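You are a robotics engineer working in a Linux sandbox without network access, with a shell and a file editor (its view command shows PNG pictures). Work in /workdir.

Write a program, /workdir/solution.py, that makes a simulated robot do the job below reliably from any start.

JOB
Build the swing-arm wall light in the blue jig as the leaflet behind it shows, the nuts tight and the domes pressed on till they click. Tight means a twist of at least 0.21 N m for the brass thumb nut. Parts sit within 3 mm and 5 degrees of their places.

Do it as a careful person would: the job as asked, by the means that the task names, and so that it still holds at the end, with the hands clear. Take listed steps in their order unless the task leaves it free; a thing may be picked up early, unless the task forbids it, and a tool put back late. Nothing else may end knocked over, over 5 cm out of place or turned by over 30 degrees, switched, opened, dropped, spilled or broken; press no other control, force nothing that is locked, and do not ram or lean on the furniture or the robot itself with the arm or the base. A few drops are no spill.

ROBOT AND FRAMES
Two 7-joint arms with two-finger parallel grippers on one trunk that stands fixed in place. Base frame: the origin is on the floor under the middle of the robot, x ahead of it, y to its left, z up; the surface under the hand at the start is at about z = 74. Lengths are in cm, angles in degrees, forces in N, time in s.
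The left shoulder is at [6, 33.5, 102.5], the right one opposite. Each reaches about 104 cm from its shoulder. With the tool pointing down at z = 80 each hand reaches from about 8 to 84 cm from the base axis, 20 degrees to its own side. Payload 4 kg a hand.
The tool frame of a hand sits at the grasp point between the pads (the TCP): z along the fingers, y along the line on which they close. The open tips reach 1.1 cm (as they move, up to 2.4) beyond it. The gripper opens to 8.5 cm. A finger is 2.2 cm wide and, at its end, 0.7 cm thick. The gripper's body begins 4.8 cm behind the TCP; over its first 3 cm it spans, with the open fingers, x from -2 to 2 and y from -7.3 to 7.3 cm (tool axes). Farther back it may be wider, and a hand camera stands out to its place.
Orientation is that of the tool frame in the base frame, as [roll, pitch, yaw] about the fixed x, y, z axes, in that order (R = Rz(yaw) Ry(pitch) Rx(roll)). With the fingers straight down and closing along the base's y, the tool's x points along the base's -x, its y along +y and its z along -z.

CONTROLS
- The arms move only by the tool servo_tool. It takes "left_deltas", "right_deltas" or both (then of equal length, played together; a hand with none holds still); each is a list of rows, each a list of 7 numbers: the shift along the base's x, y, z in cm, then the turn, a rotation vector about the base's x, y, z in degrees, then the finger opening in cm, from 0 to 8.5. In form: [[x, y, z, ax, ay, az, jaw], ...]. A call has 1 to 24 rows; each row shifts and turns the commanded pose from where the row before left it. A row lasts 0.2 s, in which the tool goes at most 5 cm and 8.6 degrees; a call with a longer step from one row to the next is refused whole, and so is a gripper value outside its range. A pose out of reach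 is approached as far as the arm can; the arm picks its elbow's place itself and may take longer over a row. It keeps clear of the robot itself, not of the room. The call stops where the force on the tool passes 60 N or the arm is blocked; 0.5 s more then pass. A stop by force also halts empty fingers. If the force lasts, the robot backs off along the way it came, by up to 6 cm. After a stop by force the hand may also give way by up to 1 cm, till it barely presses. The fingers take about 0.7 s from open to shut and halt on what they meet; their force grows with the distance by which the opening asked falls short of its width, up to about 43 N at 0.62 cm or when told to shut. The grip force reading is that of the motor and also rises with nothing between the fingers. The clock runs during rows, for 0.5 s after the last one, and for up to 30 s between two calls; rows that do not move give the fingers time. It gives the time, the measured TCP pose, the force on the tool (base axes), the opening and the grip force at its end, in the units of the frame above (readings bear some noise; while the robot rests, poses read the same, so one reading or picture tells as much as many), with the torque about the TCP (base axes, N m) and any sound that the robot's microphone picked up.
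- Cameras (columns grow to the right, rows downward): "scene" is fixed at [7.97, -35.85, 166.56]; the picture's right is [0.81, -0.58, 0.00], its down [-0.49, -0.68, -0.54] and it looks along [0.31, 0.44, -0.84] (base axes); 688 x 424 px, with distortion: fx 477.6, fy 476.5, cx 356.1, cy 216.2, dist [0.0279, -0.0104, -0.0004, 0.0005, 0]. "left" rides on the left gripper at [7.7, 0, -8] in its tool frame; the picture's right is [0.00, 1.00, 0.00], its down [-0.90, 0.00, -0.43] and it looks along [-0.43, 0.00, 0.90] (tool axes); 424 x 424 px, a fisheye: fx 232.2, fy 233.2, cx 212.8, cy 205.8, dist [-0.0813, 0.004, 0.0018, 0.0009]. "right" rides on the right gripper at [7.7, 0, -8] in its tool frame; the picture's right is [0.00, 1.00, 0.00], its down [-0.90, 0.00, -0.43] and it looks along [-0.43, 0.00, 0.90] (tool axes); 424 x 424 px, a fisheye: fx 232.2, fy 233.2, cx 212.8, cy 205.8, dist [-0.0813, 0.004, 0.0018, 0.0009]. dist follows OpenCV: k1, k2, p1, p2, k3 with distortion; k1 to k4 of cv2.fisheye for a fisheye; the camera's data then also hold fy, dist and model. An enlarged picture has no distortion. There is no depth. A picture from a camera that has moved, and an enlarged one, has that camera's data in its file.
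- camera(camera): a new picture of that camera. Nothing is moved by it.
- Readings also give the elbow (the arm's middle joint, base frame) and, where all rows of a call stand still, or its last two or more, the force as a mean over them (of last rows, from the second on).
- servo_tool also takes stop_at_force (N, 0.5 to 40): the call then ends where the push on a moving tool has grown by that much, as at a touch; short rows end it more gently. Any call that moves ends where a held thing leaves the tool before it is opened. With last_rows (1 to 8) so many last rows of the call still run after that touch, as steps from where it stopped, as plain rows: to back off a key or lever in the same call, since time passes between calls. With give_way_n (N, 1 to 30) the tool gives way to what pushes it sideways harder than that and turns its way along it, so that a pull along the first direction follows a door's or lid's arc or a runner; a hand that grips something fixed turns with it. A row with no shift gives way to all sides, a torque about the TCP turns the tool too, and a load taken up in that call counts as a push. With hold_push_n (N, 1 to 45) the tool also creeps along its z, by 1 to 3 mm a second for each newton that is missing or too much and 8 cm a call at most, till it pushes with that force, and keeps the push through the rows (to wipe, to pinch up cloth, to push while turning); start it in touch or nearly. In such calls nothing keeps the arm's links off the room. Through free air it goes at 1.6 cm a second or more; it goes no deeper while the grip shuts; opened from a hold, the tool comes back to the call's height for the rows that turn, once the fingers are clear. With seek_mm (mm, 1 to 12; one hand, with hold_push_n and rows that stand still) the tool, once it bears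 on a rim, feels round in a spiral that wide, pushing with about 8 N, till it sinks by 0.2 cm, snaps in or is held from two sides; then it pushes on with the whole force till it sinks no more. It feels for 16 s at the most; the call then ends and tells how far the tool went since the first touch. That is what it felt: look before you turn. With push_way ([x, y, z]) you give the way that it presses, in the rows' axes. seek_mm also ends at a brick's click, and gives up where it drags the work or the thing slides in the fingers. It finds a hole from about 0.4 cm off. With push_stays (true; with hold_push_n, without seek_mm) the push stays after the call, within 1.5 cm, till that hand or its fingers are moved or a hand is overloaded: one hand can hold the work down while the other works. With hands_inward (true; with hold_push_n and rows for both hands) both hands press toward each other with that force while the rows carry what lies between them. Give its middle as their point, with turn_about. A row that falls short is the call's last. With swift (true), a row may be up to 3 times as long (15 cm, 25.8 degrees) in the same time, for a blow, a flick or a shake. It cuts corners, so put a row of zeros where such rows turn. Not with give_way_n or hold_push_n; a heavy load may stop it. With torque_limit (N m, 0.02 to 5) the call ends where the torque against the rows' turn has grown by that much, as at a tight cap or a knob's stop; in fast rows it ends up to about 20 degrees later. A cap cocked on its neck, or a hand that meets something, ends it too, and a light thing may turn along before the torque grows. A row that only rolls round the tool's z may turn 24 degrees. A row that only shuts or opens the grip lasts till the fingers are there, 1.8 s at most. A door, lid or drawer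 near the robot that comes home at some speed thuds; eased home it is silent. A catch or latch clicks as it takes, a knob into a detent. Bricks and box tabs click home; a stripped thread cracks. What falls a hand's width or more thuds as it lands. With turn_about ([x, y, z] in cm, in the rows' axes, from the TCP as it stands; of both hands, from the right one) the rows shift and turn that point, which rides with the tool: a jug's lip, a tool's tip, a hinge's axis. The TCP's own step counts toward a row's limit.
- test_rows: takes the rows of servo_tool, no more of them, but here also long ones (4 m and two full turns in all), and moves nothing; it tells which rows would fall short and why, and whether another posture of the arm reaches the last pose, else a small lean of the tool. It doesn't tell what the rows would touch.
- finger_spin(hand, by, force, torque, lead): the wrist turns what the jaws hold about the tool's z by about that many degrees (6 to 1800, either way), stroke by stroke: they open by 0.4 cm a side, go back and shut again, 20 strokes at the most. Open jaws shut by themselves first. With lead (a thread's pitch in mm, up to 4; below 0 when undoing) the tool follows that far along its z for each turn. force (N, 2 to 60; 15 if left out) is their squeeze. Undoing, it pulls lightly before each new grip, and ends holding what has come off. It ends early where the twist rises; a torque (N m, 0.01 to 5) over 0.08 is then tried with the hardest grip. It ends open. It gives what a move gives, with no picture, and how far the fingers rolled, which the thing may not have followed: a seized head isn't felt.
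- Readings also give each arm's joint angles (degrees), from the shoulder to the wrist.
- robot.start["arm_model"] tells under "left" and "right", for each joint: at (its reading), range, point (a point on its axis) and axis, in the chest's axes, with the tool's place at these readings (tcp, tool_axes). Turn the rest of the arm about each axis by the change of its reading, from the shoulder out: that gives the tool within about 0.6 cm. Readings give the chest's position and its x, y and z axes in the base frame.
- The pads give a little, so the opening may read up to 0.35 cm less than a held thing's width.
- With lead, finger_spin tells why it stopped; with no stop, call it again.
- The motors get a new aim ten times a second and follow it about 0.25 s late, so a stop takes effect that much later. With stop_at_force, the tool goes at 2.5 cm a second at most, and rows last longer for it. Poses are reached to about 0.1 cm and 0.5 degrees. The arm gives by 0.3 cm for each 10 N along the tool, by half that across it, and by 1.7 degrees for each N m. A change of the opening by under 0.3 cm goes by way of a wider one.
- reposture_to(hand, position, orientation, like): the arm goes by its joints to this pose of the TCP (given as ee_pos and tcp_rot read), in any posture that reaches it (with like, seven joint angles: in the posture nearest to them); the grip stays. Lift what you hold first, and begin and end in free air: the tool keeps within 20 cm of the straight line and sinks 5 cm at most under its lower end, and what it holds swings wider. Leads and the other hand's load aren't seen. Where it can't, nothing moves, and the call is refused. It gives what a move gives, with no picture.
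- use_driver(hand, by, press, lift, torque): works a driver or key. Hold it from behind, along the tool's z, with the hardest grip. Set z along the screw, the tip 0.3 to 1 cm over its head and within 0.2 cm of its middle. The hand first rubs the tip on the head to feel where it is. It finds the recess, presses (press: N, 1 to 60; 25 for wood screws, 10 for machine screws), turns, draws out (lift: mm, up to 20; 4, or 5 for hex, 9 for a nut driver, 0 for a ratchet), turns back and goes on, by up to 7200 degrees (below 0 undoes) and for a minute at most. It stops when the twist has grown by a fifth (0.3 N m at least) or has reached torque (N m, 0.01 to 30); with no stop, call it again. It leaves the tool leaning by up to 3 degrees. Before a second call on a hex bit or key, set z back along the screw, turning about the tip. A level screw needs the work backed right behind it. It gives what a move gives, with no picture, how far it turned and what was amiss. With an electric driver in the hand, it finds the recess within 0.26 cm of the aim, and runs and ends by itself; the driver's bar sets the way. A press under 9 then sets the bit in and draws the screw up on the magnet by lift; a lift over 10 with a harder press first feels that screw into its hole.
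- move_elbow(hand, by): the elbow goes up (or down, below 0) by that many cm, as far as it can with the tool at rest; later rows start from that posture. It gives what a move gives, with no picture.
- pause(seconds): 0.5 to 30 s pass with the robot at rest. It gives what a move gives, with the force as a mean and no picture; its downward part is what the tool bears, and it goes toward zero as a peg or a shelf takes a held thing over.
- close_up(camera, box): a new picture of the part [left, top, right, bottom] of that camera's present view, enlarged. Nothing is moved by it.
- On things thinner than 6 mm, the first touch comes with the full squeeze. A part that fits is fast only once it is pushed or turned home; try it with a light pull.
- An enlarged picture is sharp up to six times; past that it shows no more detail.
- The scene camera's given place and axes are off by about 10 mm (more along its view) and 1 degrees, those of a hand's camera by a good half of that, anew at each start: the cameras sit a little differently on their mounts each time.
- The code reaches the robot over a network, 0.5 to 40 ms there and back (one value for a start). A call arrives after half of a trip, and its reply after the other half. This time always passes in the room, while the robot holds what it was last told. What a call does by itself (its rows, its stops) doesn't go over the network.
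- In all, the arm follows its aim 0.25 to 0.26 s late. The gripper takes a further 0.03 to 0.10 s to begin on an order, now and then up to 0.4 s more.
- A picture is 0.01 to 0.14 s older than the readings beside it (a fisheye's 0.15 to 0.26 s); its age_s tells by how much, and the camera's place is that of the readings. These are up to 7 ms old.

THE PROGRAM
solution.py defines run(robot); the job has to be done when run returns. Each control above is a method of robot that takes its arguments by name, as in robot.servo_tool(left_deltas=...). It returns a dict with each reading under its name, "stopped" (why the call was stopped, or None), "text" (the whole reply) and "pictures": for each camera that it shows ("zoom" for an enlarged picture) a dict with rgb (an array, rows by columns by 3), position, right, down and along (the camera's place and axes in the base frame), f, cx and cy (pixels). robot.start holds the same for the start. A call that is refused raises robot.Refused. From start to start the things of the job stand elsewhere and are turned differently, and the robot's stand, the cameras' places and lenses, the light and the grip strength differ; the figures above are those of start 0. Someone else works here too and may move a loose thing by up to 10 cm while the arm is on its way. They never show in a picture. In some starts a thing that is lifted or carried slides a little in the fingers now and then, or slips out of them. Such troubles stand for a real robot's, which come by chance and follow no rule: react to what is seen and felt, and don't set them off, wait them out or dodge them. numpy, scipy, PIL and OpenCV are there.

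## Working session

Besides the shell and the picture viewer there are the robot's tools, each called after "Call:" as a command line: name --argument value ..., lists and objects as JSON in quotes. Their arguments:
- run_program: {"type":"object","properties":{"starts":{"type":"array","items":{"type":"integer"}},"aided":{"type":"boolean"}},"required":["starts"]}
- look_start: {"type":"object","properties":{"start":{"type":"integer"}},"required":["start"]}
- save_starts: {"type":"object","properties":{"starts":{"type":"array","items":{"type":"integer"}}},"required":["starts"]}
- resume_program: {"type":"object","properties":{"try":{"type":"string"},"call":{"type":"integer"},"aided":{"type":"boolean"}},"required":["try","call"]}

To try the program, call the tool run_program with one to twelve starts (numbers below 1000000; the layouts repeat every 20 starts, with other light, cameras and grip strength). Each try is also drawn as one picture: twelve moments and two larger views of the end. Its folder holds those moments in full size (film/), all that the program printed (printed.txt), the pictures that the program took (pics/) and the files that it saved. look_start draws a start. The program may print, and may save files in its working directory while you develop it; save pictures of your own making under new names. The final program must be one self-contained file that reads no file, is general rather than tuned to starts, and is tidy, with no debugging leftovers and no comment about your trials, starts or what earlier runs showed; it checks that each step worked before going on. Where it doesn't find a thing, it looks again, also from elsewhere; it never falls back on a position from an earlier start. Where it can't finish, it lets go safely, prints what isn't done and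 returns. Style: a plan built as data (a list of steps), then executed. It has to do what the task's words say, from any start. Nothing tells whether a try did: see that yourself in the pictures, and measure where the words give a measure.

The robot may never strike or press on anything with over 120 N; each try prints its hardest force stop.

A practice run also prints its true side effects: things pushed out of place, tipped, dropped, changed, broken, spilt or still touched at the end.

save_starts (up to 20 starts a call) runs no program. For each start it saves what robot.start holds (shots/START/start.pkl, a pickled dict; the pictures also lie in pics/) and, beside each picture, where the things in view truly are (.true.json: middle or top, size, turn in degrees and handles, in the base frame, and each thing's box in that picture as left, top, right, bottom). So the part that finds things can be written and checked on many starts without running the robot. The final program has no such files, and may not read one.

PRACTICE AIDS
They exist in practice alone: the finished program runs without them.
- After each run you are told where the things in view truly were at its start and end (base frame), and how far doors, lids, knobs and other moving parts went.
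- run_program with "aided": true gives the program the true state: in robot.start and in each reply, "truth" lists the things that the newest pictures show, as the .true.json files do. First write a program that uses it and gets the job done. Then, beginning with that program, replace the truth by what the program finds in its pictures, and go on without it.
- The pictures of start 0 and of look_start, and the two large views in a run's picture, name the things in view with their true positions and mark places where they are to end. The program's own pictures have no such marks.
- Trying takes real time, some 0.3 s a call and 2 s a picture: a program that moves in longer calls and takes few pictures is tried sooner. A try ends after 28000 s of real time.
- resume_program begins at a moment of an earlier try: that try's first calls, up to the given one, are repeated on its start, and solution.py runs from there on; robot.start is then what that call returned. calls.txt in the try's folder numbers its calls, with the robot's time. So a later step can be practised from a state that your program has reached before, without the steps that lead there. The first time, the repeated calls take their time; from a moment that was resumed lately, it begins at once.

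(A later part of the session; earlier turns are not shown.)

```bash
cd /workdir; mkdir -p dev; cat > dev/lib0.py <<'E'
import numpy as np, cv2, os, pickle, time
from scipy.spatial.transform import Rotation as Rot
DOWN=np.diag([-1.,1,-1])
def Rz(a): return Rot.from_euler('z',a,degrees=True).as_matrix()
def Ry(a): return Rot.from_euler('y',a,degrees=True).as_matrix()
def Rx(a): return Rot.from_euler('x',a,degrees=True).as_matrix()
class Bot:
    def __init__(s,robot):
        s.r=robot; s.last=robot.start; s.jaw={'left':8.5,'right':8.5}
    def pose(s,h):
        return np.array(s.last[h+'_ee_pos'],float),Rot.from_euler('xyz',s.last[h+'_tcp_rot'],degrees=True).as_matrix()
    def go(s,h,p,R=None,jaw=None,step=4.5,**kw):
        p0,R0=s.pose(h)
        if R is None: R=R0
        if jaw is not None: s.jaw[h]=jaw
        d=np.array(p,float)-p0; rv=Rot.from_matrix(R@R0.T).as_rotvec(degrees=True)
        n=int(max(1,np.ceil(np.linalg.norm(d)/step),np.ceil(np.linalg.norm(rv)/8)))
        rows=[[*(d/n),*(rv/n),s.jaw[h]]]*n
        rows=[[float(x) for x in r] for r in rows]
        for i in range(0,n,24):
            s.last=s.r.servo_tool(**{h+'_deltas':rows[i:i+24]},**kw)
        return s.last
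def save(name,pic):
    cv2.imwrite(name+'.png',pic['rgb'][:,:,::-1])
    pickle.dump(pic,open(name+'.pkl','wb'))
E
cat dev/lib0.py > solution.py; cat >> solution.py <<'E'
def run(robot):
    b=Bot(robot)
    print(os.getcwd(), os.listdir('.'), os.path.exists('/workdir/dev'), os.cpu_count())
    print(dir(robot))
    print(robot.start.get('truth'))
    b.go('right',[40,-40,105],DOWN)
    r=b.go('left',[62,12,104],Ry(-15)@DOWN)
    print(r.keys()); print(r['text']); print({k:v['rgb'].shape for k,v in r['pictures'].items()})
    r=robot.camera(camera='left'); save('a_left',r['pictures']['left']); print(r['text'])
    for i,box in enumerate([[90,130,330,330],[90,130,210,230],[210,130,330,230],[90,230,210,330],[210,230,330,330]]):
        r=robot.close_up(camera='left',box=box); p=r['pictures']['zoom']; save('z%d'%i,p); print(r['text'],{k:v for k,v in p.items() if k!='rgb'},p['rgb'].shape)
    r=robot.camera(camera='scene'); save('a_scene',r['pictures']['scene'])
E
```

```text
(no output)
```

Call:
run_program --starts '[0]' --aided true

```text
start 0: the program ran to its end; ended at 4 s after 9 calls; force stops 0; side effects: none; picture: runs/003_start0/film.png
truly, at the start (base frame, cm): short twin-rod arm middle [50.3, 36.0, 76.1], turned -180.0 degrees; short twin-rod arm middle [50.3, -17.0, 76.1], turned -180.0 degrees; black wall bracket middle [57.6, 49.4, 76.5], turned 150.0 degrees; black lamp head middle [47.5, -28.5, 77.0], turned 143.0 degrees; flat-sided brass pivot middle [43.4, 42.3, 78.3], turned -7.0 degrees; red friction washer middle [37.0, 28.0, 76.6], turned -90.0 degrees; flat-sided brass pivot middle [43.7, 20.7, 78.3], turned -90.0 degrees; red friction washer middle [37.0, 20.7, 76.6], turned -90.0 degrees; flat-sided brass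 pivot middle [43.7, 13.4, 78.3], turned -90.0 degrees; red friction washer middle [37.0, 13.4, 76.6], turned -90.0 degrees; brass thumb nut middle [34.9, 7.1, 75.8], turned 77.0 degrees; brass dome middle [43.5, 5.6, 76.3], turned -90.0 degrees; brass thumb nut middle [36.7, -1.7, 75.8], turned -90.0 degrees; brass dome middle [43.5, -1.7, 76.3], turned -90.0 degrees; brass thumb nut middle [36.7, -9.0, 75.8], turned -90.0 degrees; brass dome middle [43.5, -9.0, 76.3], turned -90.0 degrees
truly, at the end (base frame, cm): short twin-rod arm middle [50.3, 36.0, 76.1], turned -180.0 degrees; short twin-rod arm middle [50.3, -17.0, 76.1], turned -180.0 degrees; black wall bracket middle [57.6, 49.4, 76.5], turned 150.0 degrees; black lamp head middle [47.5, -28.5, 77.0], turned 143.0 degrees; flat-sided brass pivot middle [43.4, 42.3, 78.3], turned -7.0 degrees; red friction washer middle [37.0, 28.0, 76.6], turned -90.0 degrees; flat-sided brass pivot middle [43.7, 20.7, 78.3], turned -90.0 degrees; red friction washer middle [37.0, 20.7, 76.6], turned -90.0 degrees; flat-sided brass pivot middle [43.7, 13.4, 78.3], turned -90.0 degrees; red friction washer middle [37.0, 13.4, 76.6], turned -90.0 degrees; brass thumb nut middle [34.9, 7.1, 75.8], turned 77.0 degrees; brass dome middle [43.5, 5.6, 76.3], turned -90.0 degrees; brass thumb nut middle [36.7, -1.7, 75.8], turned -90.0 degrees; brass dome middle [43.5, -1.7, 76.3], turned -90.0 degrees; brass thumb nut middle [36.7, -9.0, 75.8], turned -90.0 degrees; brass dome middle [43.5, -9.0, 76.3], turned -90.0 degrees
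_ee_pos', 'right_tcp_rot', 'right_force', 'right_wrist_torque', 'right_opening', 'right_grasp_force', 'right_joint angles', 'right_elbow', "left joints allow a turn about the tool's z of", 'chest position', 'chest axes', 'truth', 'pictures'])
time: 3.7
left_ee_pos: [62.05, 11.91, 104.13]
left_tcp_rot: [-180.0, 14.7, -179.9]
left_force: [-0.4, -0.2, 0.2]
left_wrist_torque: [0.01, 0.0, 0.01]
left_opening: 8.53
left_grasp_force: 0.0
left_joint angles: [12.7, 32.3, -20.0, 67.1, 18.8, 69.8, 146.7]
left_elbow: [27.9, 28.44, 138.19]
right_ee_pos: [39.94, -40.01, 105.22]
right_tcp_rot: [180.0, 0.0, 180.0]
right_force: [0.0, -0.2, -0.1]
right_wrist_torque: [0.01, -0.01, 0.03]
right_opening: 8.52
right_grasp_force: 0.0
right_joint angles: [-66.2, 15.5, -68.1, 97.8, 14.8, 76.8, 175.3]
right_elbow: [9.21, -43.07, 143.26]
left joints allow a turn about the tool's z of: [40.0, -360.0]
chest position: [0.02, -0.0, 102.48]
chest axes: [[1.0, -0.0001, 0.0], [0.0001, 1.0, 0.0], [0.0, 0.0, 1.0]]
{}
taken
1.33 times; it has an f, cx and cy of its own {'position': array([ 52.51,  11.91, 109.88]), 'right': array([-3.e-04,  1.e+00, -1.e-03]), 'down': array([0.7635, 0.0009, 0.6458]), 'along': array([ 6.458e-01, -5.000e-04, -7.635e-01]), 'f': 308.2, 'cx': 218.5, 'cy': 162.0, 'age_s': 0.213} (424, 424, 3)
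2.92 times; it has an f, cx and cy of its own {'position': array([ 52.5 ,  11.92, 109.87]), 'right': array([-4.e-04,  1.e+00, -1.e-03]), 'down': array([0.7635, 0.001 , 0.6457]), 'along': array([ 6.457e-01, -5.000e-04, -7.635e-01]), 'f': 678.8, 'cx': 432.0, 'cy': 304.2, 'age_s': 0.21} (424, 424, 3)
2.98 times; it has an f, cx and cy of its own {'position': array([ 52.5 ,  11.92, 109.85]), 'right': array([-4.e-04,  1.e+00, -1.e-03]), 'down': array([0.7636, 0.001 , 0.6457]), 'along': array([ 6.457e-01, -5.000e-04, -7.636e-01]), 'f': 692.8, 'cx': 8.6, 'cy': 304.9, 'age_s': 0.207} (424, 424, 3)
2.62 times; it has an f, cx and cy of its own {'position': array([ 52.49,  11.93, 109.85]), 'right': array([-4.0e-04,  1.0e+00, -1.1e-03]), 'down': array([0.7636, 0.0011, 0.6456]), 'along': array([ 6.456e-01, -6.000e-04, -7.636e-01]), 'f': 607.8, 'cx': 431.1, 'cy': -37.0, 'age_s': 0.193} (424, 424, 3)
2.68 times; it has an f, cx and cy of its own {'position': array([ 52.49,  11.93, 109.84]), 'right': array([-4.0e-04,  1.0e+00, -1.2e-03]), 'down': array([0.7636, 0.0011, 0.6457]), 'along': array([ 6.457e-01, -6.000e-04, -7.636e-01]), 'f': 623.4, 'cx': 8.4, 'cy': -39.8, 'age_s': 0.2} (424, 424, 3)
```

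```bash
cd /workdir; ls -R runs/003_start0 | head -60; head -c 1500 runs/003_start0/printed.txt; cat runs/003_start0/calls.txt; cd runs/003_start0; python3 -c "
import cv2,numpy as np,glob
f=lambda n:cv2.imread(glob.glob('**/'+n+'.png',recursive=True)[0])
ims=[cv2.rotate(f(n),cv2.ROTATE_180) for n in ['a_left','z0','z4','z3','z2','z1']]
cv2.imwrite('/workdir/view/v.png',np.vstack([np.hstack([ims[0],ims[2],ims[3]]),np.hstack([ims[1],ims[4],ims[5]])]))"
```

```text
runs/003_start0:
a_left.pkl
a_left.png
a_scene.pkl
a_scene.png
calls.txt
film
film.png
pics
printed.txt
solution.py
z0.pkl
z0.png
z1.pkl
z1.png
z2.pkl
z2.png
z3.pkl
z3.png
z4.pkl
z4.png

runs/003_start0/film:
00_0s.png
01_0s.png
02_0s.png
03_4s.png
04_4s.png
05_4s.png
06_4s.png
07_4s.png
08_4s.png
09_4s.png
10_4s.png
11_4s.png

runs/003_start0/pics:
000_left.json
000_left.png
000_right.json
000_right.png
000_scene.json
000_scene.png
003_left.json
003_left.png
004_zoom.json
004_zoom.png
005_zoom.json
005_zoom.png
006_zoom.json
006_zoom.png
007_zoom.json
007_zoom.png
008_zoom.json
008_zoom.png
009_scene.json
009_scene.png
/workdir/runs/003_start0 ['.link', 'solution.py', 'printed.txt', 'pics'] True 2
['Refused', '__class__', '__delattr__', '__dict__', '__dir__', '__doc__', '__eq__', '__firstlineno__', '__format__', '__ge__', '__getattr__', '__getattribute__', '__getstate__', '__gt__', '__hash__', '__init__', '__init_subclass__', '__le__', '__lt__', '__module__', '__ne__', '__new__', '__reduce__', '__reduce_ex__', '__repr__', '__setattr__', '__sizeof__', '__static_attributes__', '__str__', '__subclasshook__', '__weakref__', '_answer', '_n', 'start']
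[{'name': 'short twin-rod arm', 'centre': [50.3, 36.0, 76.1], 'size': [24.2, 5.8, 1.8], 'yaw': -180.0, 'tilt': 0, 'foot_top_z': [75.2, 77.0]}, {'name': 'short twin-rod arm', 'centre': [50.3, -17.0, 76.1], 'size': [24.2, 5.8, 1.8], 'yaw': -180.0, 'tilt': 0, 'foot_top_z': [75.2, 77.0]}, {'name': 'black wall bracket', 'centre': [57.6, 49.4, 76.5], 'size': [5.6, 11.0, 5.6], 'yaw': 150.0, 'tilt': 18, 'foot_top_z': [72.0, 80.9]}, {'name': 'black lamp head', 'centre': [47.5, -28.5, 77.0], 'size': [5.7, 14.3, 5.7], 'yaw': 143.0, 'tilt': 28, 'foot_top_z': [73.0, 80.9]}, {'name': 'flat-sided brass pivot', 'centre': [43.4, 42.3, 78.3], 'size': [4.8, 3.8, 6.2], 'yaw': -7.0, 'tilt': 0, 'foot_top_z': [75.2, 81.4]}, {'name': 'red friction washer', 'centre': [37.0, 28.0, 76.6], 'size': [4.0, 4.0, 0.4], 'yaw': -90.0, 'tilt': 0, 'foot_top_z': [76.4, 76.8]}, {'name': 'flat-sided brass pivot', 'centre': [43.7, 20.7, 78.3], 'size': [4.8, 3.8, 6.2], 'yaw': -90.0, 'tilt':1 2.0 s servo_tool
2 3.7 s servo_tool
3 3.7 s camera
4 3.7 s close_up
5 3.7 s close_up
6 3.8 s close_up
7 3.8 s close_up
8 3.8 s close_up
9 3.8 s camera
```

View /workdir/view/v.png

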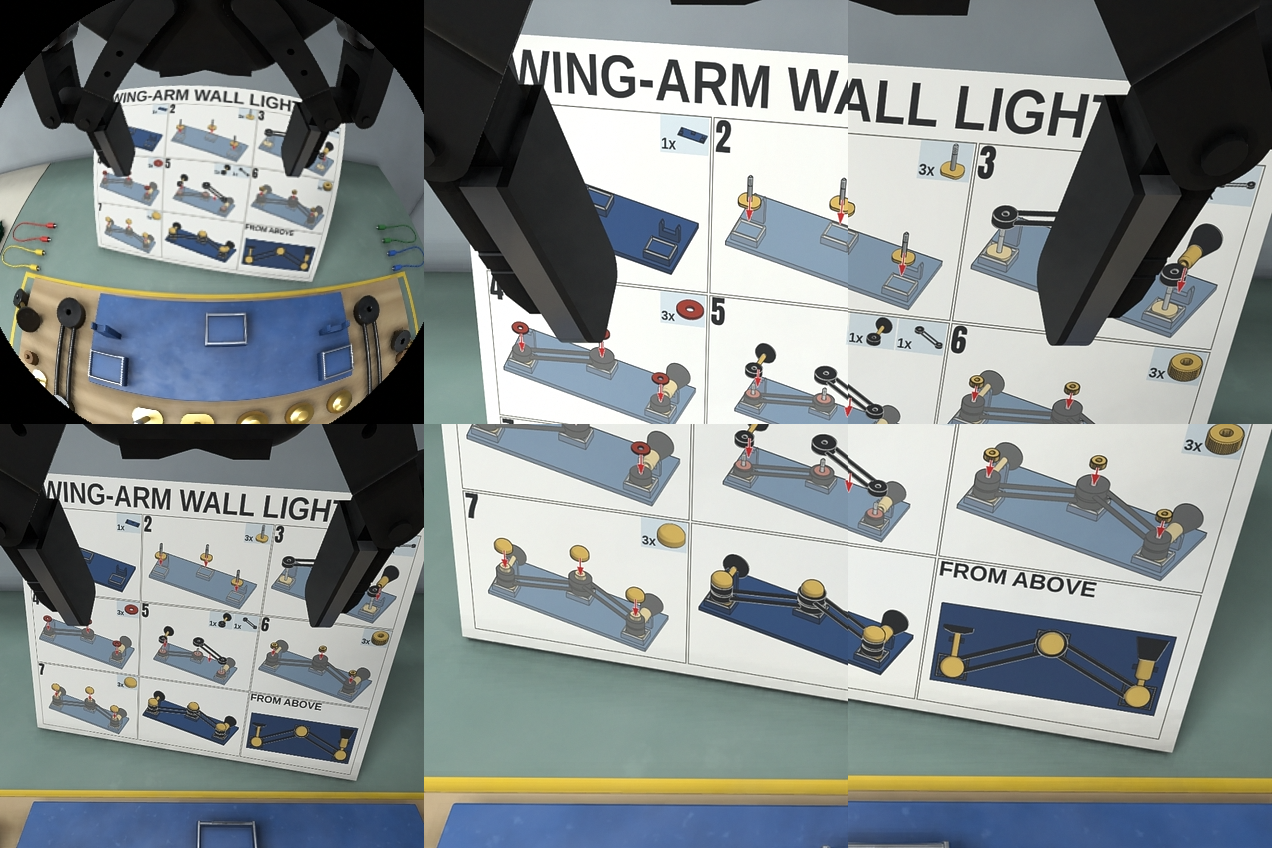

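```bash
cd /workdir; cat >> dev/lib0.py <<'E'
def proj(pic,P):
    P=np.atleast_2d(np.array(P,float))-pic['position']
    x,y,z=P@pic['right'],P@pic['down'],P@pic['along']
    m=pic.get('model'); fy=pic.get('fy',pic['f'])
    if m=='fisheye':
        r=np.hypot(x,y); t=np.arctan2(r,z); k=pic['dist']
        td=t*(1+k[0]*t**2+k[1]*t**4+k[2]*t**6+k[3]*t**8); a,b=x*td/np.maximum(r,1e-9),y*td/np.maximum(r,1e-9)
    else:
        a,b=x/z,y/z
        if m=='radial':
            k=pic['dist']; r2=a*a+b*b; g=1+k[0]*r2+k[1]*r2**2+k[4]*r2**3
            a,b=a*g+2*k[2]*a*b+k[3]*(r2+2*a*a),b*g+k[2]*(r2+2*b*b)+2*k[3]*a*b
    return np.c_[pic['f']*a+pic['cx'],fy*b+pic['cy']]
CAMP=np.array([7.7,0,-8.]); 
def campic(b,h):
    p,R=b.pose(h); s=b.r.start['pictures'][h]; d={k:v for k,v in s.items() if k!='rgb'}
    d['position']=p+R@CAMP; d['right']=R@[0,1,0]; d['down']=R@[-.9029,0,-.43]; d['along']=R@[-.43,0,.9029]
    return d
def zoomat(b,h,P,rad,name):
    c=campic(b,h); uv=proj(c,P)[0]; px=max(36,232*rad/np.linalg.norm(np.array(P)-c['position']))
    box=[int(np.clip(v,0,424)) for v in(uv[0]-px,uv[1]-px,uv[0]+px,uv[1]+px)]
    r=b.r.close_up(camera=h,box=box); p=r['pictures']['zoom']; p['tcp']=b.pose(h); p['truth']=r.get('truth'); save(name,p); return p
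def lookpose(P,dist,yaw=0,pitch=0,up=10):
    # camera dist from P; view direction is `up` degrees off the optical axis toward the picture's top
    R=Rz(yaw)@Ry(-pitch)@DOWN
    a=np.radians(25.47-up); v=R@[-np.sin(a),0,np.cos(a)]
    return np.array(P)-v*dist-R@CAMP,R
E
cat dev/lib0.py > solution.py; cat >> solution.py <<'E'
def run(robot):
    b=Bot(robot)
    b.go('right',[40,-45,105],DOWN)
    r=b.go('left',[62,12,108],Ry(-32)@DOWN); b.last=robot.pause(seconds=1)
    r=robot.camera(camera='left'); save('a_left',r['pictures']['left'])
    n=0
    for v in (225,180,130):
        for u in (275,210,140):
            r=robot.close_up(camera='left',box=[u-42,v-42,u+42,v+42]); save('L%d'%n,r['pictures']['zoom']); n+=1
E
```

```text
(no output)
```

Call:
run_program --starts '[0]' --aided true

```text
start 0: the program ran to its end; ended at 5 s after 13 calls; force stops 0; side effects: none; picture: runs/004_start0/film.png
truly, at the start (base frame, cm): short twin-rod arm middle [50.3, 36.0, 76.1], turned -180.0 degrees; short twin-rod arm middle [50.3, -17.0, 76.1], turned -180.0 degrees; black wall bracket middle [57.6, 49.4, 76.5], turned 150.0 degrees; black lamp head middle [47.5, -28.5, 77.0], turned 143.0 degrees; flat-sided brass pivot middle [43.4, 42.3, 78.3], turned -7.0 degrees; red friction washer middle [37.0, 28.0, 76.6], turned -90.0 degrees; flat-sided brass pivot middle [43.7, 20.7, 78.3], turned -90.0 degrees; red friction washer middle [37.0, 20.7, 76.6], turned -90.0 degrees; flat-sided brass pivot middle [43.7, 13.4, 78.3], turned -90.0 degrees; red friction washer middle [37.0, 13.4, 76.6], turned -90.0 degrees; brass thumb nut middle [34.9, 7.1, 75.8], turned 77.0 degrees; brass dome middle [43.5, 5.6, 76.3], turned -90.0 degrees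; brass thumb nut middle [36.7, -1.7, 75.8], turned -90.0 degrees; brass dome middle [43.5, -1.7, 76.3], turned -90.0 degrees; brass thumb nut middle [36.7, -9.0, 75.8], turned -90.0 degrees; brass dome middle [43.5, -9.0, 76.3], turned -90.0 degrees
truly, at the end (base frame, cm): short twin-rod arm middle [50.3, 36.0, 76.1], turned -180.0 degrees; short twin-rod arm middle [50.3, -17.0, 76.1], turned -180.0 degrees; black wall bracket middle [57.6, 49.4, 76.5], turned 150.0 degrees; black lamp head middle [47.5, -28.5, 77.0], turned 143.0 degrees; flat-sided brass pivot middle [43.4, 42.3, 78.3], turned -7.0 degrees; red friction washer middle [37.0, 28.0, 76.6], turned -90.0 degrees; flat-sided brass pivot middle [43.7, 20.7, 78.3], turned -90.0 degrees; red friction washer middle [37.0, 20.7, 76.6], turned -90.0 degrees; flat-sided brass pivot middle [43.7, 13.4, 78.3], turned -90.0 degrees; red friction washer middle [37.0, 13.4, 76.6], turned -90.0 degrees; brass thumb nut middle [34.9, 7.1, 75.8], turned 77.0 degrees; brass dome middle [43.5, 5.6, 76.3], turned -90.0 degrees; brass thumb nut middle [36.7, -1.7, 75.8], turned -90.0 degrees; brass dome middle [43.5, -1.7, 76.3], turned -90.0 degrees; brass thumb nut middle [36.7, -9.0, 75.8], turned -90.0 degrees; brass dome middle [43.5, -9.0, 76.3], turned -90.0 degrees
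```

```bash
cd /workdir; cat > mont.py <<'E'
import sys,cv2,numpy as np,glob
# mont.py out cols [r] files...
out=sys.argv[1]; cols=int(sys.argv[2]); fs=sys.argv[3:]; rot=False; sz=424; gam=1
while fs and fs[0].startswith('-'):
    o=fs.pop(0)
    if o=='-r': rot=True
    elif o[:2]=='-s': sz=int(o[2:])
    elif o[:2]=='-g': gam=float(o[2:])
ims=[]
for f in fs:
    im=cv2.imread(f)
    if rot: im=cv2.rotate(im,cv2.ROTATE_180)
    if gam!=1: im=(255*(im/255.)**gam).astype(np.uint8)
    k=sz/max(im.shape[:2]); im=cv2.resize(im,None,fx=k,fy=k,interpolation=cv2.INTER_CUBIC if k>1 else cv2.INTER_AREA)
    ims.append(im)
H=max(i.shape[0] for i in ims)
o=[]
for im,f in zip(ims,fs):
    c=np.zeros((H,sz,3),np.uint8); c[:im.shape[0],:im.shape[1]]=im[:H,:sz]
    cv2.putText(c,f.split('/')[-1][:-4],(3,14),0,0.45,(0,0,255),1); o.append(c)
while len(o)%cols: o.append(o[0]*0)
cv2.imwrite('/workdir/view/'+out+'.png',np.vstack([np.hstack(o[i:i+cols]) for i in range(0,len(o),cols)]))
E
d=$(ls -d runs/*|tail -1); python3 mont.py v 3 -r $d/L?.png
```

```text
(no output)
```

View /workdir/view/v.png

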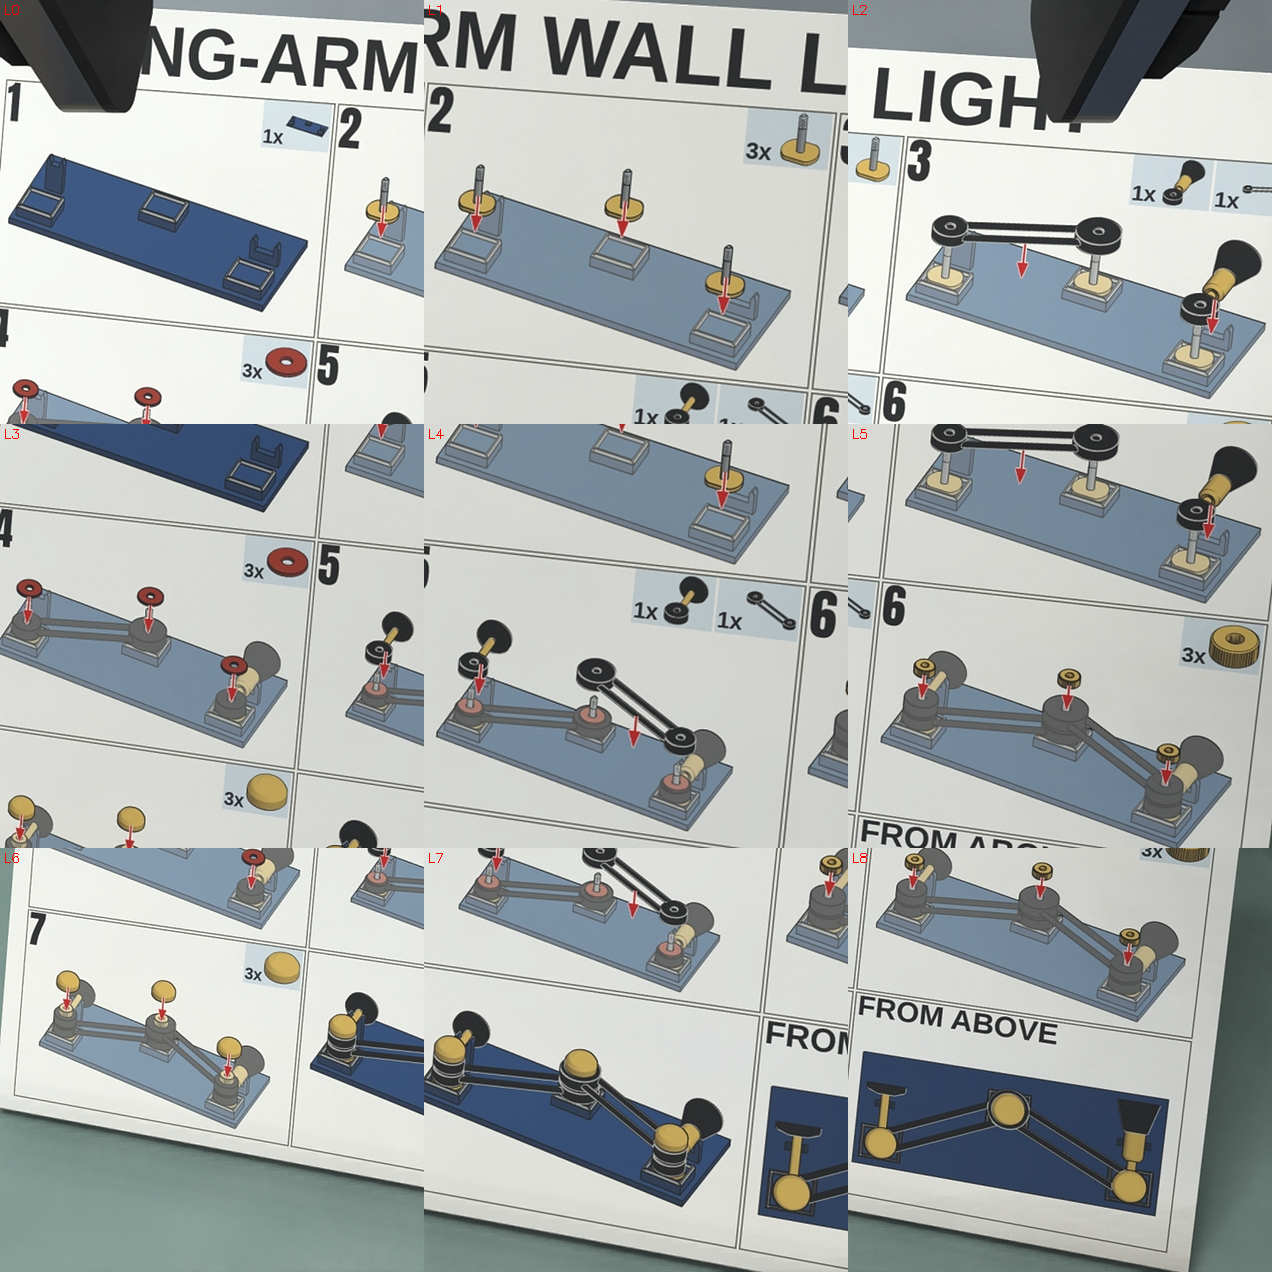

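```bash
cd /workdir; cat dev/lib0.py > solution.py; cat >> solution.py <<'E'
def run(robot):
    b=Bot(robot)
    T=robot.start['truth']
    def find(n): return sorted([t for t in T if n in t['name']],key=lambda t:-t['centre'][1])
    w=find('washer')[0]['centre']; ox,oy=w[0]-37,w[1]-28
    O=np.array([ox,oy,0])
    def views(h,name,P,rad,vs,dist=24):
        for i,(yaw,pitch) in enumerate(vs):
            p,R=lookpose(P,dist,yaw,pitch,up=12)
            if p[2]<87: print('low',p); p[2]=87
            b.go(h,p,R); b.last=robot.pause(seconds=0.6); zoomat(b,h,P,rad,'%s%d'%(name,i))
    b.go('right',[40,-45,105],DOWN)
    V=[(0,-13),(0,38),(60,38)]
    views('left','brk',find('bracket')[0]['centre'],7,V+[(-60,38)])
    views('left','piv',find('pivot')[2]['centre'],4,V)
    views('left','wash',find('washer')[1]['centre'],3.5,V[:2])
    views('left','pockL',O+[51.5,27.5,78],4,V)
    views('left','forkL',O+[57,27.5,79],4,V)
    views('left','pockM',O+[58.5,9.5,78],4,V)
    a=np.array(find('twin')[0]['centre'])
    views('left','eyeS',a+[-9.5,0,0],4,V)
    views('left','eyeB',a+[9.2,0,0],4,V)
    b.go('left',[40,50,105],DOWN)
    V=[(0,-13),(0,38),(-60,38)]
    views('right','lamp',find('lamp')[0]['centre'],8.5,V+[(60,38)])
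    views('right','nut',find('nut')[1]['centre'],3.5,V[:2])
    views('right','dome',find('dome')[1]['centre'],3.5,V[:2])
    views('right','pockR',O+[51.5,-8.5,78],4,V)
    views('right','forkR',O+[57,-8.5,78],4,V)
E
```

```text
(no output)
```

Call:
run_program --starts '[12]' --aided true

```text
start 12: the program ran to its end; ended at 127 s after 116 calls; force stops 0; side effects: none; picture: runs/005_start12/film.png
truly, at the start (base frame, cm): short twin-rod arm middle [55.3, 36.0, 76.1], turned 180.0 degrees; short twin-rod arm middle [55.3, -17.0, 76.1], turned 180.0 degrees; black wall bracket middle [55.7, 44.5, 78.0], turned -90.0 degrees; black lamp head middle [66.6, -30.9, 76.5], turned 16.0 degrees; flat-sided brass pivot middle [58.4, 52.3, 77.1], turned 47.0 degrees; red friction washer middle [42.0, 28.0, 76.6], turned -90.0 degrees; flat-sided brass pivot middle [39.1, 34.3, 78.3], turned -113.0 degrees; red friction washer middle [42.0, 20.7, 76.6], turned -90.0 degrees; flat-sided brass pivot middle [48.7, 13.4, 78.3], turned -90.0 degrees; red friction washer middle [42.0, 13.4, 76.6], turned -90.0 degrees; brass thumb nut middle [41.7, 5.6, 75.8], turned -90.0 degrees; brass dome middle [48.5, 5.6, 76.3], turned -90.0 degrees; brass thumb nut middle [41.7, -1.7, 75.8], turned -90.0 degrees; brass dome middle [48.5, -1.7, 76.3], turned -90.0 degrees; brass thumb nut middle [41.7, -9.0, 75.8], turned -90.0 degrees; brass dome middle [48.5, -9.0, 76.3], turned -90.0 degrees
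truly, at the end (base frame, cm): short twin-rod arm middle [55.3, 36.0, 76.1], turned 180.0 degrees; short twin-rod arm middle [55.3, -17.0, 76.1], turned 180.0 degrees; black wall bracket middle [55.7, 44.5, 78.0], turned -90.0 degrees; black lamp head middle [66.6, -30.9, 76.5], turned 16.0 degrees; flat-sided brass pivot middle [58.4, 52.3, 77.1], turned 47.0 degrees; red friction washer middle [42.0, 28.0, 76.6], turned -90.0 degrees; flat-sided brass pivot middle [39.1, 34.3, 78.3], turned -113.0 degrees; red friction washer middle [42.0, 20.7, 76.6], turned -90.0 degrees; flat-sided brass pivot middle [48.7, 13.4, 78.3], turned -90.0 degrees; red friction washer middle [42.0, 13.4, 76.6], turned -90.0 degrees; brass thumb nut middle [41.7, 5.6, 75.8], turned -90.0 degrees; brass dome middle [48.5, 5.6, 76.3], turned -90.0 degrees; brass thumb nut middle [41.7, -1.7, 75.8], turned -90.0 degrees; brass dome middle [48.5, -1.7, 76.3], turned -90.0 degrees; brass thumb nut middle [41.7, -9.0, 75.8], turned -90.0 degrees; brass dome middle [48.5, -9.0, 76.3], turned -90.0 degrees
```

```bash
cd /workdir; d=$(ls -d runs/*|tail -1); echo $d; python3 mont.py v 4 -r -g0.7 $d/brk?.png $d/lamp?.png $d/piv?.png $d/wash1.png;  python3 mont.py v2 3 -r -g0.7 $d/pockL?.png $d/forkL?.png $d/forkR?.png;  python3 mont.py v3 4 -r -g0.7 $d/eye??.png $d/nut?.png $d/dome?.png $d/wash0.png $d/pockM0.png
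```

```text
runs/005_start12
```

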